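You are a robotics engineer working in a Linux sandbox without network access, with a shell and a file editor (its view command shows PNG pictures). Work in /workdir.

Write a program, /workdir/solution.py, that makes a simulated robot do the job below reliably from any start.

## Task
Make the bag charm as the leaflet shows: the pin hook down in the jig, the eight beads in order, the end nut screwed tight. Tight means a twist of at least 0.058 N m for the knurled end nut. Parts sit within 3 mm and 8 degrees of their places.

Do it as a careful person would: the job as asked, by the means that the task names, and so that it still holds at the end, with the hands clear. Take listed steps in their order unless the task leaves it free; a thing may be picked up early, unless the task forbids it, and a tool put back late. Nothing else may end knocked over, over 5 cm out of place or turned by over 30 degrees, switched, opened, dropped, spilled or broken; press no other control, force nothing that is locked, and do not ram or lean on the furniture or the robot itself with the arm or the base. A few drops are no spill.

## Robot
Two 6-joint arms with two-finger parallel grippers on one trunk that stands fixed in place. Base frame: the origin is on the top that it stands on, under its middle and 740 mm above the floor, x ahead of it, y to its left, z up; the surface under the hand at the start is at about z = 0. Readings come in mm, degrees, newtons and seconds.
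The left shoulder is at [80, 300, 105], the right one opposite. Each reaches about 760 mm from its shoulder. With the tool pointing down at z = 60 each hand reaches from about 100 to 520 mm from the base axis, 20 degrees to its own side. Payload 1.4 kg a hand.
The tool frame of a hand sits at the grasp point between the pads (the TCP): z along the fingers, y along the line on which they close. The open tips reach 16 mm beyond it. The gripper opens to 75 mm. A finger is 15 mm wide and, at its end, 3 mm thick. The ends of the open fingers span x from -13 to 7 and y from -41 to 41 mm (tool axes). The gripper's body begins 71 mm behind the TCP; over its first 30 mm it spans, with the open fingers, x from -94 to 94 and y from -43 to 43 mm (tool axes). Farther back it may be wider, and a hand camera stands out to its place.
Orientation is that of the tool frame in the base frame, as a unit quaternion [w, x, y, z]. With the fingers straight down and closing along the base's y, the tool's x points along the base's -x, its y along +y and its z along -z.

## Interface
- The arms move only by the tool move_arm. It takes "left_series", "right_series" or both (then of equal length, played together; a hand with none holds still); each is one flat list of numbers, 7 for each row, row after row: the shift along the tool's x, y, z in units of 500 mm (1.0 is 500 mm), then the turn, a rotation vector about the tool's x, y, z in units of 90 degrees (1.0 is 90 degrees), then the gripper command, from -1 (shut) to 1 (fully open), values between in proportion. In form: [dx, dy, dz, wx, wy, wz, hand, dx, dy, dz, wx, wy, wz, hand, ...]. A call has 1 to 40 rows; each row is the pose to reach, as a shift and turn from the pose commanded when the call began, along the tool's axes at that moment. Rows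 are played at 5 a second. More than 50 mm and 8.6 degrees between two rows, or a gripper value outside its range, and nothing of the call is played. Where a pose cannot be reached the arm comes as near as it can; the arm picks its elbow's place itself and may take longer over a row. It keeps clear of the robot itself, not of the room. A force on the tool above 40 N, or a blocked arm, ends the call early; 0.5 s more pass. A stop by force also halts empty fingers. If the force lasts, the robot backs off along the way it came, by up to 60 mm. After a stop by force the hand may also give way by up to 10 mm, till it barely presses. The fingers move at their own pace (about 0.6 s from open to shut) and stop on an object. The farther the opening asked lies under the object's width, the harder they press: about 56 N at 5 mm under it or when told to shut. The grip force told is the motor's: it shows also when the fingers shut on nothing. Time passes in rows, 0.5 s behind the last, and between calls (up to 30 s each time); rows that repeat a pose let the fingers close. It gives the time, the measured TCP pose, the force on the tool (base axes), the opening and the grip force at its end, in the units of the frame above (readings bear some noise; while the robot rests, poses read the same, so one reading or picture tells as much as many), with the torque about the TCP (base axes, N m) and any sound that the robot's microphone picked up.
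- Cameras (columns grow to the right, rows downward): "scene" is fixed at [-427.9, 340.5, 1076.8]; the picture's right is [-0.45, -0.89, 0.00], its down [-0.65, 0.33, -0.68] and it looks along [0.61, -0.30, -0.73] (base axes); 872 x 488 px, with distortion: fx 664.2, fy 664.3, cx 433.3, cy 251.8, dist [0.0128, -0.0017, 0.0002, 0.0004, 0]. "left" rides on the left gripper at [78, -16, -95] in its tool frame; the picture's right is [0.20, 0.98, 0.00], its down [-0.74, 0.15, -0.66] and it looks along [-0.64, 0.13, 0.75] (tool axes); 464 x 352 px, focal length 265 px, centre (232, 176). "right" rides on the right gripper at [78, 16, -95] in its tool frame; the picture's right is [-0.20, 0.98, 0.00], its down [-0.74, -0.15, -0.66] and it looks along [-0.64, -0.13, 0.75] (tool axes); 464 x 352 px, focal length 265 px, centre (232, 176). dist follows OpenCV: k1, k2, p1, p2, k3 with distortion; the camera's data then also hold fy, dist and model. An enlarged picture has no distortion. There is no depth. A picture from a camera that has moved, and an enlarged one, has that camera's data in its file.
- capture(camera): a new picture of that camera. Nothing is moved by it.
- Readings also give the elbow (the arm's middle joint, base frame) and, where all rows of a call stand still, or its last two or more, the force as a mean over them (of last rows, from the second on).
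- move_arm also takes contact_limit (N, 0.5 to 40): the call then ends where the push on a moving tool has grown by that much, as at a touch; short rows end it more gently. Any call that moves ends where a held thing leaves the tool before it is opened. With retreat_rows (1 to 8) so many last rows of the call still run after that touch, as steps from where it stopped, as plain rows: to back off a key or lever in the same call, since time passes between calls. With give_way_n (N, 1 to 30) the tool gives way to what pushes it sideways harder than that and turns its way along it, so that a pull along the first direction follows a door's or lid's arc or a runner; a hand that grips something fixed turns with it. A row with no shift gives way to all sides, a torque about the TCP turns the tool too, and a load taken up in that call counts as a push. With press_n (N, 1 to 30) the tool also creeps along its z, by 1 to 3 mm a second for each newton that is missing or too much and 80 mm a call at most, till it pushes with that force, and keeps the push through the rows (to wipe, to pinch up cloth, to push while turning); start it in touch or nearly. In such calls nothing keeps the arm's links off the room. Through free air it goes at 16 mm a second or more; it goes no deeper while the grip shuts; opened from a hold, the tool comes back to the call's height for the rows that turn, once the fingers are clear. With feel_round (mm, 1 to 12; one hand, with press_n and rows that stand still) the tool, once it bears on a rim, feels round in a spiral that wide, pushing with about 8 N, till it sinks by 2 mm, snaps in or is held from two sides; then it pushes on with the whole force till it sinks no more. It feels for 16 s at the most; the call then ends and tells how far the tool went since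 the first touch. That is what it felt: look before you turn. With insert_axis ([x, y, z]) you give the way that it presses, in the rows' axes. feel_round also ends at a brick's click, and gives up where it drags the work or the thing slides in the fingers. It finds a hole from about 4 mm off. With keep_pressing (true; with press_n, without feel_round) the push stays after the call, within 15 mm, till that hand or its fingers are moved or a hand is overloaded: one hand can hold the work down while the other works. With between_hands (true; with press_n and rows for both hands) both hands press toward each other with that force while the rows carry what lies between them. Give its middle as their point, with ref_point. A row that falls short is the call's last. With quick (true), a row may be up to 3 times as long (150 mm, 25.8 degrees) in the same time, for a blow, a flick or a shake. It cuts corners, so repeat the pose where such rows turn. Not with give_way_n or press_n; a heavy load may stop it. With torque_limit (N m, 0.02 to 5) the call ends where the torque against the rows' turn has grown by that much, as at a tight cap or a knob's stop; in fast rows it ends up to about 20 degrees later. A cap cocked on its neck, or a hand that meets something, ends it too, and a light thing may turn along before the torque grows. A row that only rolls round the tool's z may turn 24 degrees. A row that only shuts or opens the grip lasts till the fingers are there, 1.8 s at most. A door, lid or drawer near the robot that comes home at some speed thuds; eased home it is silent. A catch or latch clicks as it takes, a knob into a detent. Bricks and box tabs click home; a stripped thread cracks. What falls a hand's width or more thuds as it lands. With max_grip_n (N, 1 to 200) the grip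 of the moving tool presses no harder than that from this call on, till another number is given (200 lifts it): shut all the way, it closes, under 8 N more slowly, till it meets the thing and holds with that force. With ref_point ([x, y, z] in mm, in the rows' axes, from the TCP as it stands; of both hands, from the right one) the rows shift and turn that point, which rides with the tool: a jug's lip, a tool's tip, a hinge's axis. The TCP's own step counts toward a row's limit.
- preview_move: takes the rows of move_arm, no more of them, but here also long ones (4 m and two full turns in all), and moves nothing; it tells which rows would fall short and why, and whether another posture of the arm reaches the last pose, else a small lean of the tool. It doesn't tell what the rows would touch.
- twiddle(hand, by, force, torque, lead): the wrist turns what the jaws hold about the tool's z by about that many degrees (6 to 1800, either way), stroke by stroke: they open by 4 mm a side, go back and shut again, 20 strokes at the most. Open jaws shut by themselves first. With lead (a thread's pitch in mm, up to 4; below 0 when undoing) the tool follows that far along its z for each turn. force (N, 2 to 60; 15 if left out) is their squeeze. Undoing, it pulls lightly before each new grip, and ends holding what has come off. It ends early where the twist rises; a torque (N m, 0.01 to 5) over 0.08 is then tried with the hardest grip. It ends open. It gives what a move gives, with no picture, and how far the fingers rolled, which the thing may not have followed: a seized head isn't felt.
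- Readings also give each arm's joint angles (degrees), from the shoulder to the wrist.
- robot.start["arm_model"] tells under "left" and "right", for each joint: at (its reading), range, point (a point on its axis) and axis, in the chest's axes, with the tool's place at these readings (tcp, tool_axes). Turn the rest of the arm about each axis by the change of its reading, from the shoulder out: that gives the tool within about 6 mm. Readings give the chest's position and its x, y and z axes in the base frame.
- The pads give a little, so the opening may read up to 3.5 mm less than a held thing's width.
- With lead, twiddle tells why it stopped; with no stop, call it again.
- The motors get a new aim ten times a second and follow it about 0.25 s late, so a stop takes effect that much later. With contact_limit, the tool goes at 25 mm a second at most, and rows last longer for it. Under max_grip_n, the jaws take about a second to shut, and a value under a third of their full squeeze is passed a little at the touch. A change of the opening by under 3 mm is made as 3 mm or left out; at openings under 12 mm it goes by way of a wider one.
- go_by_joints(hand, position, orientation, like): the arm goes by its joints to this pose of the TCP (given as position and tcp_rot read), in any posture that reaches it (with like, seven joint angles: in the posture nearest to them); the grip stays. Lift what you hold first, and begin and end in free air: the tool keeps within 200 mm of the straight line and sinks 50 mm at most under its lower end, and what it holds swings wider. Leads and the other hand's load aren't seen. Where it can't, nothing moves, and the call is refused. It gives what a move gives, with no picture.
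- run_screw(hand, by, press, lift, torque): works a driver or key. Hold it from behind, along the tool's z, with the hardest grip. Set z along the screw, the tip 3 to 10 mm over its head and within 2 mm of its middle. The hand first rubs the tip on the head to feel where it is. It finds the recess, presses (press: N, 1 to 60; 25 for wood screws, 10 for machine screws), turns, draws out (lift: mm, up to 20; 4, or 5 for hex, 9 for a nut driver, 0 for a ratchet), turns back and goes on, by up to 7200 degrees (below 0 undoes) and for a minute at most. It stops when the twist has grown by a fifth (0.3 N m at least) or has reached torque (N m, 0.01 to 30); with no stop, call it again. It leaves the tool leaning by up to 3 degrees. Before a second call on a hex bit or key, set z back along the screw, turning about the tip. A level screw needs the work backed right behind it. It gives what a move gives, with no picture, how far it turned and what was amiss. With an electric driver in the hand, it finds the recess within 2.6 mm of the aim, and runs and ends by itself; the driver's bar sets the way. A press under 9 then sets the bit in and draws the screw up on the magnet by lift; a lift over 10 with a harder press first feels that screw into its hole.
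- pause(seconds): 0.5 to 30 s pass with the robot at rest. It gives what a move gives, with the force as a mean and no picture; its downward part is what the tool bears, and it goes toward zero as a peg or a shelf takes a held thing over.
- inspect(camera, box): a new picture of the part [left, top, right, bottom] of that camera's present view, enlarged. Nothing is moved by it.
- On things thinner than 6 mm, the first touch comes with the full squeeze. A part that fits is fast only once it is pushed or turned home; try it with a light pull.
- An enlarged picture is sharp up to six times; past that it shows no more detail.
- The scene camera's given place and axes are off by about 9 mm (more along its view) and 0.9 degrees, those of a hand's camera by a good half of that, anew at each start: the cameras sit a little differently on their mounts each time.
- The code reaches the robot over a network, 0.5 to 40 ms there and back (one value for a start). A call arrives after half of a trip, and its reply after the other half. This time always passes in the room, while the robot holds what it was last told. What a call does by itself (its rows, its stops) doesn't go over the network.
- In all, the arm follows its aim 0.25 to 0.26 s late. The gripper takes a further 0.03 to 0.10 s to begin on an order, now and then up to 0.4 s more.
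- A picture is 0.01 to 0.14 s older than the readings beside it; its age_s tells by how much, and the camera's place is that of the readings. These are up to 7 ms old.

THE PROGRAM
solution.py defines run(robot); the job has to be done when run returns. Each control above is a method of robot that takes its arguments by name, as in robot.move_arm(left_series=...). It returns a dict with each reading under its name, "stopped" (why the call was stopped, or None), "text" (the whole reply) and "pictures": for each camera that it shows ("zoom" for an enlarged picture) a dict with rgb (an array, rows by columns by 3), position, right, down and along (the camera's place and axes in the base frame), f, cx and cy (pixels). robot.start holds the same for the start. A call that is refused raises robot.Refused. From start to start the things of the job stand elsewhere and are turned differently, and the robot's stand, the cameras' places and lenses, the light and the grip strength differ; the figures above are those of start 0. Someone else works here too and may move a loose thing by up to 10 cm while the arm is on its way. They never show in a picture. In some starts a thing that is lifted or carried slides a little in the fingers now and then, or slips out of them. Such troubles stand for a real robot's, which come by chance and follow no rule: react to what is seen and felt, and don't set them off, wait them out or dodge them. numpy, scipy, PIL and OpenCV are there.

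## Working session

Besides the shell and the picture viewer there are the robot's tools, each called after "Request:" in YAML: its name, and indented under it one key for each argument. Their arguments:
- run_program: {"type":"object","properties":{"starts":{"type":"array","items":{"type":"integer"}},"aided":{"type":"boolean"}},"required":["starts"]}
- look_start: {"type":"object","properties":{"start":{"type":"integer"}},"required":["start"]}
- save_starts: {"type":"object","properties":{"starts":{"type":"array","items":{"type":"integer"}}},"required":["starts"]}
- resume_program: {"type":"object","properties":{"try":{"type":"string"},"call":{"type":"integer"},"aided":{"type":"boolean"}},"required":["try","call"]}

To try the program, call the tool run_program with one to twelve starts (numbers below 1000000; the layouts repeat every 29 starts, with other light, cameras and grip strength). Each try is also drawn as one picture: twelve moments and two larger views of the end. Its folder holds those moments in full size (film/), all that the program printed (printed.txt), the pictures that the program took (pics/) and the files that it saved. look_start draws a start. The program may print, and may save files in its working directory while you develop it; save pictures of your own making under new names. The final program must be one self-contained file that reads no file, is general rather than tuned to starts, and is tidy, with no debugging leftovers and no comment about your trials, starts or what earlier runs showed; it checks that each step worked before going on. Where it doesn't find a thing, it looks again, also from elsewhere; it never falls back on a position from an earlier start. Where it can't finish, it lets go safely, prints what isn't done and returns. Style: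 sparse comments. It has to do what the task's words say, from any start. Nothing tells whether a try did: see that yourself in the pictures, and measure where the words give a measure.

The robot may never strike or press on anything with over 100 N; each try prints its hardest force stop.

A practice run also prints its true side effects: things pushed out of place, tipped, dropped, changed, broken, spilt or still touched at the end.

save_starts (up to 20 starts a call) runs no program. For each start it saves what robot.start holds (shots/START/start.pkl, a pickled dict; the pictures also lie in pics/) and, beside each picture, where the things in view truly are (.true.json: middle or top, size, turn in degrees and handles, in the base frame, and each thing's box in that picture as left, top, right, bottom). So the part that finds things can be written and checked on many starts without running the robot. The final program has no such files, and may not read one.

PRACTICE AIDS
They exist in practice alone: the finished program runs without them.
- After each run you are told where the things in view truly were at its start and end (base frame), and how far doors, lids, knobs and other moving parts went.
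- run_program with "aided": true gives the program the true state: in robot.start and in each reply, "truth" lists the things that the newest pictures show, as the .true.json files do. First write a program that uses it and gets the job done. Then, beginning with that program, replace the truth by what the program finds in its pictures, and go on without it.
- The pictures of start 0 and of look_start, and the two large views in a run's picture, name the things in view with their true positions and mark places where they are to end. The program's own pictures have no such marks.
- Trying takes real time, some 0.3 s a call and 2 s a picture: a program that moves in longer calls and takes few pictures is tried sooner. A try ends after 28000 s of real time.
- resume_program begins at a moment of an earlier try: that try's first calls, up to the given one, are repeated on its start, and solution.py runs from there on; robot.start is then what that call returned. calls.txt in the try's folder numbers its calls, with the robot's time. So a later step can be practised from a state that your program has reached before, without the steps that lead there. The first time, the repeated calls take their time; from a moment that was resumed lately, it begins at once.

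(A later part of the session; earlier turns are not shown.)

```bash
cd /workdir; cat src/plan.py src/survey.py
```

```text
# ---------------------------------------------------------------- planning

LIFT, RETREAT = 50.0, 40.0


class Grasp:
    """How an arm holds a part: the part's place and axes in the tool's axes."""

    def __init__(self, arm, part, p, R, width, opening):
        self.arm, self.part, self.p, self.R = arm, part, p, R
        self.width, self.opening, self.home = width, opening, None

    def tool(self, p, R):
        """The tool's pose that gives the part this pose."""
        R = R @ self.R.T
        return p - R @ self.p, R

    def held(self):
        p, R = self.arm.pose
        return p + R @ self.p, R @ self.R

    @property
    def pads(self):
        p, R = self.arm.pose
        return p + 12 * R[:, 2]

    def slip(self, p, R):
        """How far the pads would have moved on the part if it had this pose."""
        place, axes = self.held()
        return norm((self.pads - p) @ R - (self.pads - place) @ axes)

    def holds(self):
        return max(min(self.width, self.part.kind.width) - 4.5, 0.8) < self.arm.opening < self.width + 2.5

    def note(self, p, R):
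        """Takes this as the part's present pose."""
        place, axes = self.arm.pose
        self.p, self.R = (p - place) @ axes, axes.T @ R
        spheres = self.part.spheres()
        self.arm.load = np.c_[self.p + spheres[:, :3] @ self.R.T, spheres[:, 3]]

    def bring(self, p, R, **options):
        self.arm.go(*self.tool(p, R), **options)


def ways_to_take(part, anyhow):
    """Tool axes in the part's axes, the point on its axis to grip and the width there.

    Taken anyhow, it may be held by its ends or by a hand that is rolled to reach far, and a cube may be met askew.
    """
    kind, tilts = part.kind, np.arange(-180, 180, 5) * DEG
    if kind is PIN:
        around, tilt, station = grid(np.arange(0, 360, 10) * DEG, tilts, [36.0, 50, 65, 80, 95])
        axes = orient(around, tilt)
        short = ((np.array([[HOOK_END], [PIN_TIP]]) - station) * axes[:, 2, 2]).min(0) > -56     # of the fingers' roots
        return axes[short], station[short], np.full(short.sum(), kind.width)
    axes = orient(*grid(np.arange(0, 360, 90 if kind.square else 10) * DEG, tilts))
    ways = [(axes, kind.width)]
    if anyhow:
        ways += [(spin(0, s * np.pi / 2) @ orient(0.0, tilts), kind.height) for s in (-1, 1)]
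    if anyhow and kind.square:
        ways += [(part.R.T @ spin(2, s * 18 * DEG) @ part.R @ axes, 1.26 * kind.width) for axes, _ in ways for s in (-1, 1)]
    elif anyhow:
        heading, tilt, roll = grid(*[np.arange(*span) * DEG for span in ((-90, 90, 7.5), (47.5, 56, 1.25), (-30, 31, 5))])
        ways.append((part.R.T @ orient(heading, tilt) @ spin(2, roll), kind.width))
    widths = np.concatenate([np.full(len(axes), width) for axes, width in ways])
    return np.concatenate([axes for axes, _ in ways]), np.zeros(len(widths)), widths


def lift_from(arm, p):
    """The way up from a place; at arm's length it slants inward, beside the arm's foot outward."""
    outward = (p - shoulder(arm.side)) * [1, 1, 0]
    return LIFT * UP + unit(outward) * np.interp(norm(outward), [70, 130, 610, 810], [20, 0, 0, -100])[..., None]


def grasps(bench, arm, part, anyhow, without):
    """The ways in which the arm can take the part where it lies, with their merits."""
    axes, station, width = ways_to_take(part, anyhow)
    way, depth = grid(np.flatnonzero((part.R @ axes)[:, 2, 2] < (-0.56 if anyhow else -0.67)), [9.0, 11, 12.5, 14, 14.8])
    R = part.R @ axes[way]
    point = np.c_[np.where(R[:, 2, 0] > 0.3, -1.5, np.interp(depth, [9, 15], [-1.5, 1.5])), 0 * depth, depth]
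    hold = point - station[way, None] * axes[way, 2]
    p = part.p - np.einsum("nij,nj->ni", R, hold)
    up = lift_from(arm, p)
    q, room = arm.reach(np.array([p, p - 15 * R[..., 2], p - LIFT * R[..., 2], p + 0.3 * up, p + up]), R)
    room, gap, play = room.min(0), np.zeros(len(p)), np.zeros(len(p))
    without = [part, bench.other(arm), *without]
    deepest = np.full(len(axes), np.inf)
    for size, deep in itertools.product(np.unique(width), np.unique(depth)):
        test = np.flatnonzero((room > 4) & (width[way] == size) & (depth == deep) & (deepest[way] > deep - 2.2))
        for slack in (-3.0, 5.0, 9.0, 16.0)[part.placed:]:
            found = bench.clearance(arm, q[0, test], size + slack + 3, without)
            test, found = test[found > 1], found[found > 1]
            clear = bench.clearance(arm, q[1:, test], size + slack + 3, without).min(0) > 2
            test = test[clear]
            gap[test], play[test] = found[clear], slack
        deepest[way[test]] = np.minimum(deepest[way[test]], deep)
    merit = (0.2 * np.minimum(gap, 4) + 0.08 * play + 0.03 * np.minimum(room, 25) - 0.25 * np.maximum(depth - 10, 0)
             - 0.01 * station[way] - 2 * np.abs(R[:, 2, 1]) - 0.3 * np.maximum(width[way] - part.kind.width, 0))
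    merit[play > 0] += 0.08 * np.minimum(leeway(arm, q[0, play > 0]), 15)
    return [(merit[i], Grasp(arm, part, hold[i], axes[way[i]].T, width[way[i]], width[way[i]] + play[i]))
            for i in np.flatnonzero(play > 0)]


def placing(bench, grasp, axes, places, need, merit=0.0):
    """The best of these axes for taking the part down through the places, the first `need` at least.

    Gives its merit, the axes, the first place and the last clear one; or None.
    A part that is already held gets by with less room.
    """
    arm = grasp.arm
    least_room, least_gap = (1.5, -0.5) if len(arm.load) else (5, 1.5)
    places = np.broadcast_to(places, (len(axes),) + np.shape(places)[-2:])
    p, R = grasp.tool(places, axes[:, None])
    q, room = arm.reach(p, R)
    room = np.minimum.accumulate(np.minimum(room, arm.reach(p[:, -1:] - RETREAT * R[..., 2], R)[1] + 3), 1)
    merit = merit + 0.03 * np.minimum(room[:, need - 1], 25) + 0.2 * np.minimum(room[:, need - 1] - 5, 0)
    merit += bench.whim(len(merit))
    rows = np.flatnonzero((room[:, need - 1] > least_room) & (merit > -5))
    rows = rows[np.argsort(-merit[rows])[:24]]
    gap = np.minimum.accumulate(bench.clearance(arm, q[rows], grasp.width + 10, [grasp.part, bench.other(arm)]), 1)
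    count = np.maximum(np.sum((gap > 1.5) & (room[rows] > 5), 1), need)
    options = [(merit[i] + 0.005 * norm(places[i, n - 1] - places[i, 0]) + 0.1 * min(clear, 5),
                axes[i], places[i, 0], places[i, n - 1])
               for i, n, clear in zip(rows, count, gap[:, need - 1]) if clear > least_gap]
    return max(options, key=lambda option: option[0], default=None)


def permitted(grasp, vias, spare):
    """Whether the robot's guard lets the hand go in, with so much to spare, and lift the part."""
    arm, (p, R) = grasp.arm, grasp.tool(*grasp.part.pose)
    nearest = min((foot for foot, _, _ in POSTS), key=lambda foot: norm(foot - p))
    steps = np.array([-LIFT * R[:, 2], -15 * R[:, 2], spare * unit(nearest - p), lift_from(arm, p)])
    return arm.may_pass(arm.reach(p + steps, R)[0], grasp.opening, vias)


def pegged_to(bench, part):
    """The board on one of whose pegs a loose bead sits, or None."""
    for board in bench.boards if part.kind is not PIN else ():
        if to_fixture(part.p * [1, 1, 0], board, BOARD_BOXES[1:]) < part.kind.width / 2 - 2.5:
            return board
    return None


def propping(bench, grasp, board):
    """The merit and the pose of the other hand's shut fingers that hold a board down beside a grasp; or None."""
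    helper, (centre, axes), bead = bench.other(grasp.arm), board, grasp.part.p * [1, 1, 0]
    side, heading, tilt = grid(*[np.arange(0, 360, 20) * DEG] * 2, np.array([-35, -30, 30]) * DEG)
    spots, R = bead + 30 * spin(2, side) @ X, orient(heading, tilt)
    p = spots + (BOARD_TOP + 3) * UP - 16 * R[..., 2]
    q, room = helper.reach(np.array([p, p - 45 * R[..., 2], p - 90 * R[..., 2]]), R)
    inside = (BOARD_HALF - np.abs((spots - centre) @ axes)[:, :2]).min(1)
    good = (room > 5).all(0) & (inside > 8) & (to_fixture(spots, board, BOARD_BOXES[1:]) > 12)
    good[good] = bench.clearance(helper, q[:, good], 0, [grasp.arm, grasp.part, board]).min(0) > 3
    apart = np.full(len(p), -99.0)
    apart[good] = between_arms(helper.side, q[:, good], grasp.arm.reach(*grasp.tool(*grasp.part.pose))[0]).mean(0)
    merit = np.minimum(apart, 10) / 10 + inside / 40
    best = merit.argmax()
    return (merit[best], p[best], R[best]) if apart[best] > -30 else None


def plan(bench, part, goal, anyhow=False, without=()):
    """The best grasp from which goal(grasp) finds a placing, or None."""
    best = {}
    for arm in bench.arms.values():
        options, vias = sorted(grasps(bench, arm, part, anyhow, without), key=lambda option: -option[0]), []
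        if options and bench.daring:
            p, R = options[0][1].tool(*part.pose)
            vias = (bench.way(arm, arm.reach(p - LIFT * R[:, 2], R)[0], 15.0) or [])[1:]
        for merit, grasp in options:
            pose = np.r_[grasp.R[:, 2], grasp.R[:, 0], grasp.p @ grasp.R[:, 2] // 15] if part.kind is PIN else grasp.R[:, 2]
            key = arm, tuple(np.round(pose, 2))
            if key not in best and (not bench.daring or permitted(grasp, vias, max(2.5 - bench.setbacks, 0))):
                best[key] = merit, grasp
    leaning = {arm: 3 * bench.whim() for arm in bench.arms.values()}
    options = [(merit + found[0] + leaning[grasp.arm], grasp)
               for merit, grasp in best.values() for found in [goal(grasp)] if found]
    return max(options, key=lambda option: option[0], default=(0, None))[1]


def watch_merit(bench, grasp):
    """An arm whose foot is near the jig has little room to look at what the other one holds there."""
    return 0.025 * min(norm((bench.jig[0] - shoulder(bench.other(grasp.arm).side))[:2]) - 320, 0)


def into_jig(bench):
    centre, R = bench.jig
    places = centre + (JIG_TOP + np.array([[50], [35], [15], [0]])) * UP
    return lambda grasp: placing(bench, grasp, R @ spin(2, [0, np.pi]), places, 4, watch_merit(bench, grasp))


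def slant_merit(grasp):
    return -1.5 * np.abs(grasp.R[0, 2] * np.sign(grasp.R[2, 2]) - 0.45)


def onto_pin(bench, kind, seat):
    """The goal of a bead whose middle is to come to this height on the pin."""
    axes = bench.jig[1] @ spin(2, np.arange(0, 360, 90 if kind.square else 10) * DEG)
    axes = np.r_[axes, axes @ spin(0, np.pi)]
    heights = np.arange(seat, PIN_TIP + kind.height / 2 + 32, 6.0)[::-1]
    need = np.sum(heights > PIN_TIP - kind.height / 2 - 10)
    places = bench.pin.p + heights[:, None] * bench.pin.R[:, 2]
    return lambda grasp: placing(bench, grasp, axes, places, need, slant_merit(grasp) + watch_merit(bench, grasp))


def clear_turns(bench, grasp, place):
    """The longest clockwise row of yaws that a part held upright can take at a place and above it."""
    arm, yaws = grasp.arm, np.arange(0, -720, -5) * DEG
    p, R = grasp.tool(place + np.array([[[0]], [[15]], [[32]]]) * UP, spin(2, yaws[:72]))
    q, room = arm.reach(p, R)
    good = (room > 5).all(0) & (arm.reach(p[0] - 25 * R[..., 2], R)[1] > 2)
    if good.any():
        good[good] = bench.clearance(arm, q[:, good], grasp.opening, [grasp.part, bench.pin, bench.other(arm)]).min(0) > 1.5
    rows = ndimage.label(np.tile(good, 2))[0]
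    yaws = yaws[rows == np.bincount(rows, rows > 0).argmax()] if good.any() else yaws[:0]
    return yaws[max(0, len(yaws) - 29) // 2:][:29]


def onto_thread(bench, place):
    """The goal of the nut: over the pin, with room to turn it clockwise."""
    def goal(grasp):
        yaws = clear_turns(bench, grasp, place)
        merit = len(yaws) / 20 + slant_merit(grasp) + watch_merit(bench, grasp)
        return (merit, spin(2, yaws[1]), place + 30 * UP, place) if len(yaws) > 8 else None
    return goal


def crown_grasp(bench, part, place):
    """A grasp of the charm's top at a place that leaves room to turn, and its yaws."""
    options = [Grasp(arm, part, 13.3 * UP, orient(0.0, tilt * DEG).T, part.kind.width, 26.0)
               for tilt in (30, 25, 35, 40) for arm in bench.arms.values()]
    options = [(grasp, clear_turns(bench, grasp, place)) for grasp in options]
    grasp, yaws = max(options, key=lambda option: min(len(option[1]), 22))
    if len(yaws) < 9:
        raise Trouble("there is no room at the top of the charm")
    return grasp, yaws


def free_spot(bench, arm, part):
    inward, radius = grid(np.arange(-40, 100, 5) * DEG, np.arange(220, 400, 20.0))
    spots = shoulder(arm.side) * [1, 1, 0] + radius[:, None] * (spin(2, -SIDE[arm.side] * inward) @ X)
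    radii = np.arange(0, 130 if part.kind is PIN else 80, 12)
    heights = bench.distance(spots[:, None, None] + np.array([ring(r, 24, 24) for r in radii]), [part]).min(2)
    return spots[np.argmax(np.cumprod(heights > 22, 1).sum(1) - norm(spots - bench.jig[0]) / 200)]


def lies_free(bench, pin, spot, ways):
    """Whether the pin, laid about a spot in these directions, has bare table under it."""
    return bench.distance(spot + 24 * UP + np.arange(-95, 96, 10)[:, None] * ways[..., None, :], [pin]).min(-1) > 22


def handy_way(bench, arm, spot, part):
    """The direction in which a part lies best at a spot: away from the arm, or for the pin one that lets it reach the jig."""
    outward = unit((spot - shoulder(arm.side)) * [1, 1, 0])
    for angle in (90, -90, 125, -125, 0, 180) if part.kind is PIN else ():
        way = spin(2, -SIDE[arm.side] * angle * DEG) @ outward
        laid = Pin(lying_pin(spot + 4.5 * UP, way, np.pi / 2))
        if lies_free(bench, part, spot, way) and plan(bench, laid, into_jig(bench), without=[part]):
            return way, 1.0
    return outward, 0.2 if part.kind is PIN else 1.0


def onto_table(bench, part):
    """The goal of a part that is put down in a free place, upright or lying so that it can be taken well."""
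    spots = {arm: free_spot(bench, arm, part) for arm in bench.arms.values()}
    ways = {arm: handy_way(bench, arm, spot, part) for arm, spot in spots.items()}
    heading, tilt = grid(np.arange(0, 360, 15) * DEG, np.arange(-45, 46, 5) * DEG)
    kind, is_pin = part.kind, part.kind is PIN

    def goal(grasp):
        axes, (way, worth) = orient(heading, tilt) @ grasp.R, ways[grasp.arm]
        if 0.1 < abs(grasp.R[1, 2]) < 0.9 and not is_pin:
            axes = np.r_[axes, spin(2, np.unique(heading)) @ part.R]
        axis = axes[..., 2]
        slant, along = np.arccos(np.clip(axis[:, 2], -1, 1)) / DEG, unit(axis[:, :2]) @ way[:2]
        if kind.name not in ("nut", "pin"):
            slant, along = np.minimum(slant, 180 - slant), np.abs(along)
        merit = np.select([slant < (0 if is_pin else 16), np.abs(slant - 90) < (3 if is_pin else 31), slant > 170],
                          [4 - slant / 10, 2 * worth * along - np.abs(slant - 90) / 20, -9.0 if is_pin else -3.0], -9.0)
        if is_pin:      # each time its hook comes to lie a little flatter
            flatter = 8 * abs(grasp.R[1, 0]) - 12 * (part.R[2] @ grasp.R[1]) ** 2
            merit[merit > -5] += flatter - 3.0 * ~lies_free(bench, part, spots[grasp.arm], axis[merit > -5])
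        low = np.full(len(axes), 7.5) if is_pin else -(axes[:, 2] @ kind.shape.points.T).min(1)
        places = spots[grasp.arm] - 60 * is_pin * axis[:, None] + (low[:, None] + [LIFT, 20, 6, 3.5, 1.5])[..., None] * UP
        found = placing(bench, grasp, axes, places, 5, merit)
        return placing(bench, grasp, axes, places, 3, merit) if found is None and len(grasp.arm.load) else found
    return goal


def back_home(grasp):
    """The goal of a part that goes back with the hand to where that took it."""
    p, R = grasp.home
    place = p + R @ grasp.p
    return 0.0, R @ grasp.R, place + lift_from(grasp.arm, p), place + UP


# -------------------------------------------------------------- the survey

# inward turn, radius, height, swing and tilt of the poses that each arm looks from
SURVEY = [(-25, 200, 190, 0, 12), (15, 200, 190, 0, 12), (55, 200, 190, 0, 12), (95, 200, 190, 10, 15),
          (85, 300, 160, -55, 15), (65, 340, 180, 45, 22), (50, 400, 200, -10, 28), (25, 300, 130, 55, 25),
          (5, 380, 170, -10, 20), (-5, 330, 130, 75, 10)]
OUTSKIRTS = [(130, 200, 190, 0, 20), (100, 330, 190, 20, 25), (30, 470, 170, 0, 35), (0, 470, 170, 0, 35),
             (-30, 370, 190, 0, 25), (-70, 230, 190, 0, 15), (-120, 200, 190, 0, 15)]


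def scene_tiles(bench):
    return [bench.zoom(bench.scene, uv, 2.7) for uv in itertools.product((145, 436, 727), (81, 244, 407))]


def look_round(bench, poses):
    """Yields the view from each of these poses of each arm."""
    for arm in bench.arms.values():
        bench.park(bench.other(arm))
        for pose in poses:
            q = bench.polar_pose(arm, *pose)
            if q is not None:
                bench.travel(arm, q, grip=75)
                yield bench.capture(arm)
    bench.park(arm)


def gather_views(bench):
    """Wide views, close-ups of beads and fingertip sightings from all three cameras."""
    wide, close, tips = scene_tiles(bench), [], []
    for number, view in enumerate(look_round(bench, SURVEY)):
        arm = view.camera
        wide.append(view)
        spots = [uv for _, uv, _ in colour_blobs(view, bench.hidden(view))]
        close += [bench.zoom(arm, uv, 6) for uv in spots if norm(view.on_level(uv, 10) - view.eye) < 480]
        for sign in (-1, 1) if number % 3 == 1 else ():
            p, R = arm.pose
            tips.append(fingertip(bench.close_up(arm, p + R @ [4, sign * 39, 12], 20), sign))
    return wide, close, [tip for tip in tips if tip]


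def upright_poses(kind, p):
    return [(p, spin(2, yaw * DEG)) for yaw in (range(0, 90, 10) if kind.square else [0])]


def calibrate(bench, wide, close, tips):
    """Calibrates the arms and cameras on the beads, and gives those."""
    blobs = [(view, name, uv) for view in wide for name, uv, _ in colour_blobs(view, bench.hidden(view))]
    beads = calibrate_roughly(bench.cameras, blobs, tips)
    for reach in (6, 2):
        sightings = []
        for view in close + [view for view in wide if view.camera is bench.scene]:
            view.update()
            for kind, mark in beads:
                p = mark.state[:3]
                if view.inside(view.project(p), 12 * view.f / view.depth(p)):
                    fit = search(view, kind.shape, upright_poses(kind, p), reach, [6, 6, 6, 0.01, 0.01, 1], count=2)
                    if fit and fit.score > 0.38:
                        sightings.append(Sighting(view, mark, view.project(fit.p), 0.5))
            view.fields.clear()
        for kind, mark in beads:
            mark.level, mark.doubt = rest_level(kind, mark.state[2] - 2), 0.5
        if len(sightings) < 12:
            raise Trouble("too few beads are in view to calibrate on")
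        adjust(bench.cameras, sightings, tips)
    for view in wide + close:
        view.update()
    return [Part(kind, mark.pose) for kind, mark in beads if any(s.mark is mark for s in sightings)]


def fit_fixture(views, masks, shape, pose):
    def shows(view, mask):
        uv = view.project(pose[0] + 15 * UP)
        return view.inside(uv, 20) and not mask[int(uv[1]), int(uv[0])] and 50 < view.depth(pose[0]) < 2 * view.f

    views = [view for view, mask in zip(views, masks) if shows(view, mask)]
    return Fit(views, shape, Fit(views, shape, pose, LYING_FLAT, reach=7).pose, LYING_FLAT, reach=2.5)


def woodiness(mosaic):
    colours = mosaic.colours
    return np.clip(-4 * (colours[..., 1] + colours[..., 2]), 0, 1) * is_tint(colours, "wood", 0.3) * (colours[..., 0] > -0.2)


def clutter_map(bench, mosaic):
    """Distances to the large unknown things: where no view shows bare table."""
    flat = mosaic.places * [1, 1, 0]
    known = [to_fixture(flat, *fixture) for fixture in bench.fixtures()] + [to_feet(flat) - 10]
    unknown = (mosaic.seen & ~mosaic.bare & (np.min(known, 0) > 8)).astype(np.uint8)
    large = cv2.morphologyEx(unknown, cv2.MORPH_OPEN, cv2.getStructuringElement(cv2.MORPH_ELLIPSE, (13, 13)))
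    return np.maximum(cv2.distanceTransform(1 - large, cv2.DIST_L2, 5) * mosaic.CELL - 10, 0)


def find_fixtures(bench, views):
    """Finds the leaflet, the boards, the jig, the pin's rest and the clutter."""
    bench.note_leaflet(views, 15.0)
    masks = [bench.hidden(view) for view in views]
    low, high = Mosaic(views, masks, 9), Mosaic(views, masks, JIG_TOP)

    def best(found, shape):
        fits = [fit_fixture(views, masks, shape, pose) for _, pose in found]
        return sorted([fit for fit in fits if fit.score > 0.2], key=lambda fit: -fit.score)

    jigs = best(high.rectangles(woodiness(high), JIG_HALF, 3), JIG)
    if not jigs:
        raise Trouble("the jig was not found")
    bench.jig = jigs[0].pose
    grey = is_tint(low.colours, "grey", 0.17) & (low.colours[..., 0] > 0)
    bench.boards = [fit.pose for fit in best(low.rectangles(grey, BOARD_HALF, 3), BOARD)[:2]]
    wood = woodiness(low) * (to_fixture(low.places, bench.jig, JIG_BOXES) > 12)
    bench.rest = next((fit.pose for fit in best(low.rectangles(wood, REST_HALF, 2), REST)), None)
    bench.clutter = clutter_map(bench, low)
    for view in views:
        view.fields.clear()


def survey(bench):
    first = bench.zoom(bench.scene, (0, 0), 1)
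    bench.note_leaflet([first], 70.0)
    for arm in bench.arms.values():
        bench.park(arm)
    bench.note_leaflet([first, bench.zoom(bench.scene, (0, 0), 1)], 70.0)
    wide, close, tips = gather_views(bench)
    bench.parts = calibrate(bench, wide, close, tips)
    bench.views = wide
    find_fixtures(bench, wide)
```

```bash
cd /workdir; cat src/vision.py src/calib.py
```

```text
# ---------------------------------------------------------------- pictures

# log(red / green) and log(blue / green), less those of the table top
TINTS = {"table": (0, 0), "grey": (-0.29, 0.26), "wood": (-0.12, -0.17), "gold": (-0.05, -0.5),
         "orange": (0.41, -0.33), "teal": (-1.1, 0.31), "purple": (0.14, 0.97), "pink": (0.1, 0.41),
         "green": (-0.79, -0.2)}


def log_colours(rgb):
    """Brightness and two colour ratios, as logarithms."""
    r, g, b = np.moveaxis(np.log(np.asarray(rgb, np.float32) + 4), -1, 0)
    return np.stack([(r + g + b) / 3, r - g, b - g], -1)


def table_colour(rgb):
    colours = log_colours(cv2.blur(rgb, (3, 3))[::2, ::2]).reshape(-1, 3)
    middle = np.array([4.55, 0.37, -0.35])
    for spread in (0.2, 0.12, 0.08):
        near = (norm(colours[:, 1:] - middle[1:]) < spread) & (colours[:, 0] > 3.8)
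        if near.mean() < 0.04:
            return None
        middle = np.median(colours[near], 0)
    return middle


def sample(image, uv):
    """Values at picture positions, where pixel centres lie at halves."""
    at = (np.reshape(uv, (-1, 2)) - 0.5).astype(np.float32)
    rows = -(-len(at) // 1000)
    padded = np.resize(at, (rows, 1000, 2))
    values = cv2.remap(image, padded, None, cv2.INTER_LINEAR, borderMode=cv2.BORDER_REPLICATE)
    return values.reshape(rows * 1000, -1)[:len(at)].reshape(np.shape(uv)[:-1] + image.shape[2:])


class FixedCamera:
    USUAL, SPREAD = np.zeros(6), np.r_[7.0, 7.0, 16.0, [0.8 * DEG] * 3]
    side, joints = "scene", np.zeros(6)

    def __init__(self, picture):
        self.errors = np.zeros(6)
        self.given = np.array(picture["position"]), picture_axes(picture)

    def picture_joints(self, picture):
        return self.joints

    def camera_pose(self, joints, errors=None):
        errors = self.errors if errors is None else errors
        batch = np.shape(joints)[:-1]
        return (np.broadcast_to(self.given[0] + self.given[1] @ errors[:3], batch + (3,)),
                np.broadcast_to(self.given[1] @ turn(errors[3:]), batch + (3, 3)))


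class View:
    """A picture, with the pose of its camera by the present calibration."""

    def __init__(self, camera, picture, table):
        self.camera, self.table = camera, table
        self.rgb = np.ascontiguousarray(picture["rgb"])
        self.f, self.centre = picture["f"], np.array([picture["cx"], picture["cy"]])
        self.size = np.array(self.rgb.shape[1::-1])
        self.joints = camera.picture_joints(picture)
        self.hands, self.fields = [], {}
        self.update()

    def update(self):
        self.eye, self.axes = self.camera.camera_pose(self.joints)
        self.tools = [(arm.pose_at(q), opening) for arm, q, opening in self.hands]

    def slide(self, by):
        self.eye = self.eye + by
        self.tools = [((p + by * (hand[0] is self.camera), R), opening)
                      for hand, ((p, R), opening) in zip(self.hands, self.tools)]

    def covered(self, points):
        hidden = np.zeros(len(points), bool)
        for pose, opening in self.tools:
            if norm(pose[0] - points[0]) < norm(self.eye - points[0]) + 50:
                hidden |= behind_fingers(self.eye, points, pose, opening)
        return hidden

    def colours(self, blur=0.7):
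        return log_colours(cv2.GaussianBlur(self.rgb.astype(np.float32), (0, 0), blur)) - self.table.astype(np.float32)

    def depth(self, points):
        return (points - self.eye) @ self.axes[:, 2]

    def project(self, points):
        v = (points - self.eye) @ self.axes
        return v[..., :2] / np.maximum(v[..., 2:], 1.0) * self.f + self.centre

    def inside(self, uv, border=0):
        return np.all((uv > border) & (uv < self.size - border), -1)

    def ray(self, uv):
        v = (np.asarray(uv) - self.centre) / self.f
        return unit(v @ self.axes[:, :2].T + self.axes[:, 2])

    def on_level(self, uv, z):
        ray = self.ray(uv)
        return self.eye + ray * ((z - self.eye[2]) / np.minimum(ray[..., 2], -1e-3))[..., None]


def is_tint(colours, name, within):
    return norm(colours[..., 1:] - np.array(TINTS[name], np.float32)) < within


def find_leaflet(views, masks):
    """Place and yaw of the leaflet's lower edge: printed paper with table before and beside it."""
    slope = np.array([0, np.sin(LEAFLET_LEAN), np.cos(LEAFLET_LEAN)])
    half = LEAFLET_WIDTH / 2
    x, up = grid(np.linspace(8 - half, half - 8, 11), [6, 40, 90, 150, 210, 260, 290])
    sheet = x[:, None] * X + up[:, None] * slope
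    edge = np.array([x * X - 9 * Y for x in np.linspace(5 - half, half - 5, 24)])
    sides = np.array([s * (half + 9) * X + up * slope for s in (-1, 1) for up in np.linspace(0, 150, 10)])
    maps = []
    for view, mask in zip(views, masks):
        colours = view.colours()
        table = is_tint(colours, "table", 0.15) & (colours[..., 0] > -0.7)
        paper = is_tint(colours, "grey", 0.16) & (colours[..., 0] > 0.35) & ~mask
        ink = cv2.morphologyEx(colours[..., 0], cv2.MORPH_BLACKHAT, np.ones((9, 9))) > 0.25
        printed = np.minimum(cv2.blur((ink * cv2.blur(paper * 1.0, (9, 9))).astype(np.float32), (31, 31)) * 40, 1)
        likeness = paper * (0.3 + printed) - 1.5 * table, table - 0.7 * paper
        maps.append([np.float32(np.where(mask & ~table, 0, image - 0.25)) for image in likeness])

    def scores(x, y, yaw):
        feet, axes = np.stack([x, y, 0 * x], -1)[:, None], np.swapaxes(spin(2, yaw), 1, 2)
        total = 0
        for view, (inner, outer) in zip(views, maps):
            facing = np.sum(unit(view.eye - feet[:, 0] - 150 * slope @ axes) * (np.cross(X, slope) @ axes), 1)
            for points, image, weight in ((sheet, inner, 2.0), (edge, outer, 1.0), (sides, outer, 0.7)):
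                uv = view.project(feet + points @ axes)
                total = total + weight * (sample(image, uv) * view.inside(uv)).mean(1) * np.clip(3 * facing, 0, 1)
        return total

    def best(x, y, yaw, count):
        found = np.concatenate([scores(x[i:i + 4000], y[i:i + 4000], yaw[i:i + 4000]) for i in range(0, len(x), 4000)])
        return [(found[i], x[i], y[i], yaw[i]) for i in np.argsort(-found)[:count]]

    def polish(guess):
        for step in (8, 8, 4, 2):
            dx, dy, dyaw = grid(*[np.arange(-2, 3) * step] * 3)
            guess = best(guess[1] + dx, guess[2] + dy, guess[3] + dyaw / half, 1)[0]
        return guess

    x, y, yaw = grid(np.arange(100, 750, 20.0), np.arange(-500, 520, 20.0), np.arange(-200, 25, 7.5) * DEG)
    toward_robot = np.abs(wrap(np.arctan2(y, x - 200) - yaw - np.pi / 2)) < 70 * DEG
    _, x, y, yaw = max(map(polish, best(x[toward_robot], y[toward_robot], yaw[toward_robot], 12)))
    return np.array([x, y, 0.0]), yaw


def paint_spheres(view, centres, radii):
    """Marks the pixels that these spheres cover."""
    mask = np.zeros(view.rgb.shape[:2], np.uint8)
    for centre, radius, depth in zip(centres, radii, view.depth(centres)):
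        if depth > radius + 25:
            ball = centre + radius * unit(np.array(list(itertools.product((-1, 0, 1), repeat=3))))
            cv2.fillConvexPoly(mask, cv2.convexHull(view.project(ball).astype(np.int32)), 1)
    return mask > 0


def paint_hull(view, points):
    mask = np.zeros(view.rgb.shape[:2], np.uint8)
    points = points[view.depth(points) > 20]
    if len(points) > 2:
        cv2.fillConvexPoly(mask, cv2.convexHull(view.project(points).astype(np.int32)), 1)
    return mask > 0


def leaflet_points(foot, yaw, border=0.0):
    x, up = grid(np.linspace(-1, 1, 9) * (LEAFLET_WIDTH / 2 + border), np.linspace(0, LEAFLET_LENGTH + border, 7))
    return foot + np.c_[x, up * np.sin(LEAFLET_LEAN), up * np.cos(LEAFLET_LEAN)] @ spin(2, yaw).T


# tint, tolerance, range of brightness and radius of the beads that stand out by colour
BLOBS = {"teal": ("teal", 0.55, -1.3, 2, 9.5), "purple": ("purple", 0.42, -1.3, 2, 11.0),
         "orange": ("orange", 0.24, -0.7, 2, 12.8), "pink": ("pink", 0.19, -0.2, 2, 10.3),
         "green": ("green", 0.38, -1.0, 2, 11.0), "white": ("grey", 0.17, 0.25, 2, 10.3),
         "gold": ("gold", 0.23, -0.2, 2, 8.5), "black": ("grey", 0.25, -3, -0.4, 10.0)}


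def bead_coloured(colours, name):
    tint, within, dimmest, brightest, _ = BLOBS[name]
    return is_tint(colours, tint, within) & (colours[..., 0] > dimmest) & (colours[..., 0] < brightest)


def colour_blobs(view, hidden):
    """Bead-sized round patches of each bead colour: kind and picture position."""
    colours = view.colours()
    found = []
    for kind, (*_, radius) in BLOBS.items():
        mask = bead_coloured(colours, kind)
        for outline in cv2.findContours(mask.astype(np.uint8), cv2.RETR_EXTERNAL, cv2.CHAIN_APPROX_NONE)[0]:
            moments = cv2.moments(cv2.convexHull(outline))
            if moments["m00"] < 12 or cv2.contourArea(outline) < 0.6 * moments["m00"]:
                continue
            uv = np.array([moments["m10"], moments["m01"]]) / moments["m00"] + 0.5
            place, ray = view.on_level(uv, 10), view.ray(uv)
            expected = radius * view.f / view.depth(place) / np.sqrt(ray @ view.axes[:, 2])
            size = (np.sqrt(moments["m00"] / np.pi) + 0.5) / expected
            spread = np.linalg.eigvalsh([[moments["mu20"], moments["mu11"]], [moments["mu11"], moments["mu02"]]])
            if (ray[2] < -0.3 and 0.62 < size < 1.35 and spread[1] < 3.5 * spread[0]
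                    and view.inside(uv, expected) and not hidden[int(uv[1]), int(uv[0])]):
                found.append((kind, uv, size))
    return found


class Mosaic:
    """The table from above at one level: the median of what the views show there."""

    CELL, CORNER, SHAPE = 2.5, np.array([-250, -700]), (420, 560)

    @classmethod
    def at(cls, image, points):
        cell = np.clip(np.rint((points[..., :2] - cls.CORNER) / cls.CELL).astype(int), 0, np.array(cls.SHAPE) - 1)
        return image[cell[..., 0], cell[..., 1]]

    def __init__(self, views, masks, level):
        flat = np.dstack(np.indices(self.SHAPE)) * self.CELL + self.CORNER
        self.places = np.dstack([flat, np.full(self.SHAPE, level)]).astype(np.float32)
        layers = np.full(self.places.shape + (len(views),), 9999, np.int16)
        count, self.bare = np.zeros(self.SHAPE, int), np.zeros(self.SHAPE, bool)
        for number, (view, mask) in enumerate(zip(views, masks)):
            local = (self.places - view.eye.astype(np.float32)) @ view.axes.astype(np.float32)
            uv = local[..., :2] / np.maximum(local[..., 2:], 1) * np.float32(view.f) + view.centre.astype(np.float32)
            slope = (view.eye[2] - level) / norm(local)
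            seen = view.inside(uv, 2) & (local[..., 2] > 50) & (slope > 0.25)
            seen[seen] = ~mask[tuple(uv[seen].astype(int).T[::-1])]
            if seen.any():
                colours, steep = sample(view.colours(), uv[seen]), seen & (slope > 0.45)
                self.bare[seen] |= is_tint(colours, "table", 0.14) & (colours[:, 0] > -0.9)
                layers[steep, :, number] = 1000 * colours[steep[seen]]
                count += steep
        layers.sort()
        middle = sum(np.take_along_axis(layers, np.maximum(count - k, 0)[..., None, None] // 2, -1)[..., 0] for k in (0, 1))
        self.seen = count > 0
        self.colours = np.where(self.seen[..., None], middle / 2000, 0).astype(np.float32)

    def rectangles(self, likeness, half, count):
        """The best places and yaws of rectangles filled with likeness and bare around, with scores."""
        span = int((norm(half) + 14) / self.CELL)
        offsets = np.stack(np.meshgrid(*[np.arange(-span, span + 1) * self.CELL] * 2, [0], indexing="ij"), -1)[:, :, 0]
        best, yaws = np.zeros((2,) + self.SHAPE)
        for yaw in np.arange(0, 180, 4) * DEG:
            beyond = (np.abs(offsets @ spin(2, yaw))[..., :2] - half).max(-1)
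            inner, outer = beyond < 0, (beyond > 2) & (beyond < 14)
            score = cv2.filter2D(likeness.astype(np.float32), -1, inner / inner.sum() - outer / outer.sum())
            yaws[score > best] = yaw
            best = np.maximum(best, score)
        found = []
        for _ in range(count):
            at = np.unravel_index(best.argmax(), best.shape)
            yaw = yaws[at]
            found.append((best[at], (self.places[at] * [1.0, 1, 0], spin(2, yaw))))
            best[to_box(self.places, self.places[at], yaw, np.r_[half, 1]) < half[1]] = -1
        return found

    def oddness(self):
        around = cv2.medianBlur(np.clip(self.colours * 60 + 128, 0, 255).astype(np.uint8), 13) / 60 - 128 / 60
        return np.minimum(norm((self.colours - around) * [0.6, 1, 1]), 0.4)

    def spots(self, count):
        """Places of bead-sized spots that differ from what lies around them, the plainest first."""
        odd = cv2.GaussianBlur(self.oddness(), (0, 0), 1.3)
        odd = (odd - 0.8 * cv2.blur(odd, (13, 13))) * cv2.erode(self.seen.astype(np.uint8), np.ones((7, 7)))
        peaks = np.argwhere((odd == cv2.dilate(odd, np.ones((7, 7)))) & (odd > 0.03))
        peaks = peaks[np.argsort(-odd[tuple(peaks.T)])[:count]]
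        return self.places[tuple(peaks.T)].astype(float)


# ------------------------------------------------------------- calibration

class Mark:
    """A thing at rest that the cameras are calibrated on: x, y, z and yaw."""

    def __init__(self, place, yaw=0.0, level=None, doubt=6.0):
        self.state = np.r_[place, yaw]
        self.level, self.doubt = place[2] if level is None else level, doubt

    @property
    def pose(self):
        return self.state[:3], spin(2, self.state[3])


class Sighting:
    """The direction, and perhaps the distance, at which a camera saw a point of a mark."""

    def __init__(self, view, mark, uv, blur, point=(0, 0, 0), distance=None):
        self.camera, self.joints, self.mark, self.point = view.camera, view.joints, mark, point
        self.direction = view.ray(uv) @ view.axes
        self.noise = np.hypot(blur / view.f, 0.0006)
        self.distance = distance


def damped(off):
    """Misfit vectors, shortened where they are too long to be trusted."""
    size = norm(off)[..., None] + 1e-9
    return (off * np.sqrt(4 * np.log1p(size ** 2 / 4)) / size).ravel()


def adjust(cameras, sightings, tips=()):
    """Fits the cameras' and joints' errors and the marks' places to all sightings.

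    The points of the sightings in tips are fingertips, in the tool's axes.
    """
    marks = list(dict.fromkeys(s.mark for s in sightings))
    ends = np.cumsum([0] + [len(camera.errors) for camera in cameras])
    usual, spread = (np.concatenate([getattr(camera, name) for camera in cameras]) for name in ("USUAL", "SPREAD"))
    groups = [[s for s in sightings if s.camera is camera] for camera in cameras]
    sightings = sum(groups, [])
    joints = [np.reshape([s.joints for s in group], (-1, 6)) for group in groups]
    index = np.array([marks.index(s.mark) for s in sightings])
    point, direction, noise = (np.array([getattr(s, name) for s in sightings], float) for name in ("point", "direction", "noise"))
    distance = np.array([s.distance or np.inf for s in sightings])
    first = np.array([mark.state for mark in marks])
    level, doubt = np.array([(mark.level, mark.doubt) for mark in marks]).T
    cache = {}

    def misfits(x):
        errors = np.split(usual + x[:ends[-1]] * spread, ends[1:-1])
        for camera, q, e in zip(cameras, joints, errors):
            if camera not in cache or np.any(cache[camera][0] != e):
                cache[camera] = (e, *camera.camera_pose(q, e))
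        eye, axes = (np.concatenate([cache[camera][k] for camera in cameras]) for k in (1, 2))
        states = first + x[ends[-1]:].reshape(-1, 4) * [1, 1, 1, 0.02]
        world = states[index, :3] + np.einsum("nij,nj->ni", spin(2, states[index, 3]), point)
        seen = np.einsum("ni,nij->nj", world - eye, axes)
        off = np.c_[np.cross(unit(seen), direction) / noise[:, None], (norm(seen) / distance - np.isfinite(distance)) / 0.012]
        mounts = {arm: arm.camera_in_tool(errors[cameras.index(arm)]) for arm in {s.camera for s in tips}}
        aside = [np.cross(unit((s.point - mounts[s.camera][0]) @ mounts[s.camera][1]), s.direction) / s.noise for s in tips]
        return np.concatenate([damped(off), damped(np.reshape(aside, (-1, 3))), x[:ends[-1]], x[ends[-1]:] / 200,
                               (states[:, 2] - level) / doubt])

    x = np.r_[(np.concatenate([camera.errors for camera in cameras]) - usual) / spread, np.zeros(first.size)]
    result = least_squares(misfits, x, max_nfev=30, xtol=1e-4, ftol=1e-4)
    for camera, e in zip(cameras, np.split(usual + result.x[:ends[-1]] * spread, ends[1:-1])):
        camera.errors = e
    for mark, state in zip(marks, first + result.x[ends[-1]:].reshape(-1, 4) * [1, 1, 1, 0.02]):
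        mark.state = state
    for s, off in zip(sightings, result.fun[:4 * len(sightings)].reshape(-1, 4)):
        s.misfit = off


def clusters(places, radius, count):
    """Index lists of the biggest groups of places that lie within radius of one of them."""
    near = norm(places[:, None, :2] - places[None, :, :2]) < radius
    groups = []
    while near.any() and len(groups) < count:
        members = np.flatnonzero(near[near.sum(1).argmax()])
        groups.append(members)
        near[:, members] = near[members] = False
    return groups


def rest_level(kind, z):
    """The height of a standing part's middle, on the table or on a board, whichever is nearer z."""
    return kind.height / 2 + BOARD_TOP * (z > kind.height / 2 + BOARD_TOP / 2)


def calibrate_roughly(cameras, blobs, tips):
    """Calibrates on colour blobs (view, kind's name, position); gives the beads as (kind, mark)."""
    beads = []
    for radius, blur, names in ((70, 4.0, ("purple", "orange", "pink", "green")), (28, 1.5, BLOBS), (14, 0.7, BLOBS), (11, 0.5, BLOBS)):
        known, beads, sightings = beads, [], []
        for name in names:
            kind, seen = KINDS[name], [(view, uv) for view, n, uv in blobs if n == name]
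            for view, _ in seen:
                view.update()
            places = np.reshape([view.on_level(uv, kind.height / 2 + 5) for view, uv in seen], (-1, 3))
            for members in clusters(places, radius, kind.count):
                mark = Mark(np.median(places[members], 0))
                for other, before in known:
                    if other is kind and radius < 20 and norm(before.state[:2] - mark.state[:2]) < 12:
                        mark.level, mark.doubt = rest_level(kind, before.state[2]), 3.0 if radius > 12 else 1.5
                if len(members) > 1:
                    beads.append((kind, mark))
                    vague = 2.5 if name in ("gold", "white") else 1
                    sightings += [Sighting(view, mark, uv, vague * blur * view.f / 265) for view, uv in (seen[i] for i in members)]
        if sightings:
            adjust(cameras, sightings, tips)
    return beads


def fingertip(view, sign):
    """A sighting of one open finger's tip in an enlarged picture of its own camera, or None."""
    arm = view.camera
    (p, R), opening = view.tools[[hand[0] for hand in view.hands].index(arm)]
    view.tools = []
    point = np.array([6, sign * (opening / 2 + 2), 16])
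    tip = p + R @ point
    fit = search(view, Solid(FINGER * [1, sign, 1], [], 0.25), [(tip, R)], 14, [5, 5, 0.01] + [1e-4] * 3,
                 axes_along(unit(tip - view.eye)), grain=0.25)
    return Sighting(view, None, view.project(fit.p), 1.0, point) if fit and fit.score > 0.35 else None
```

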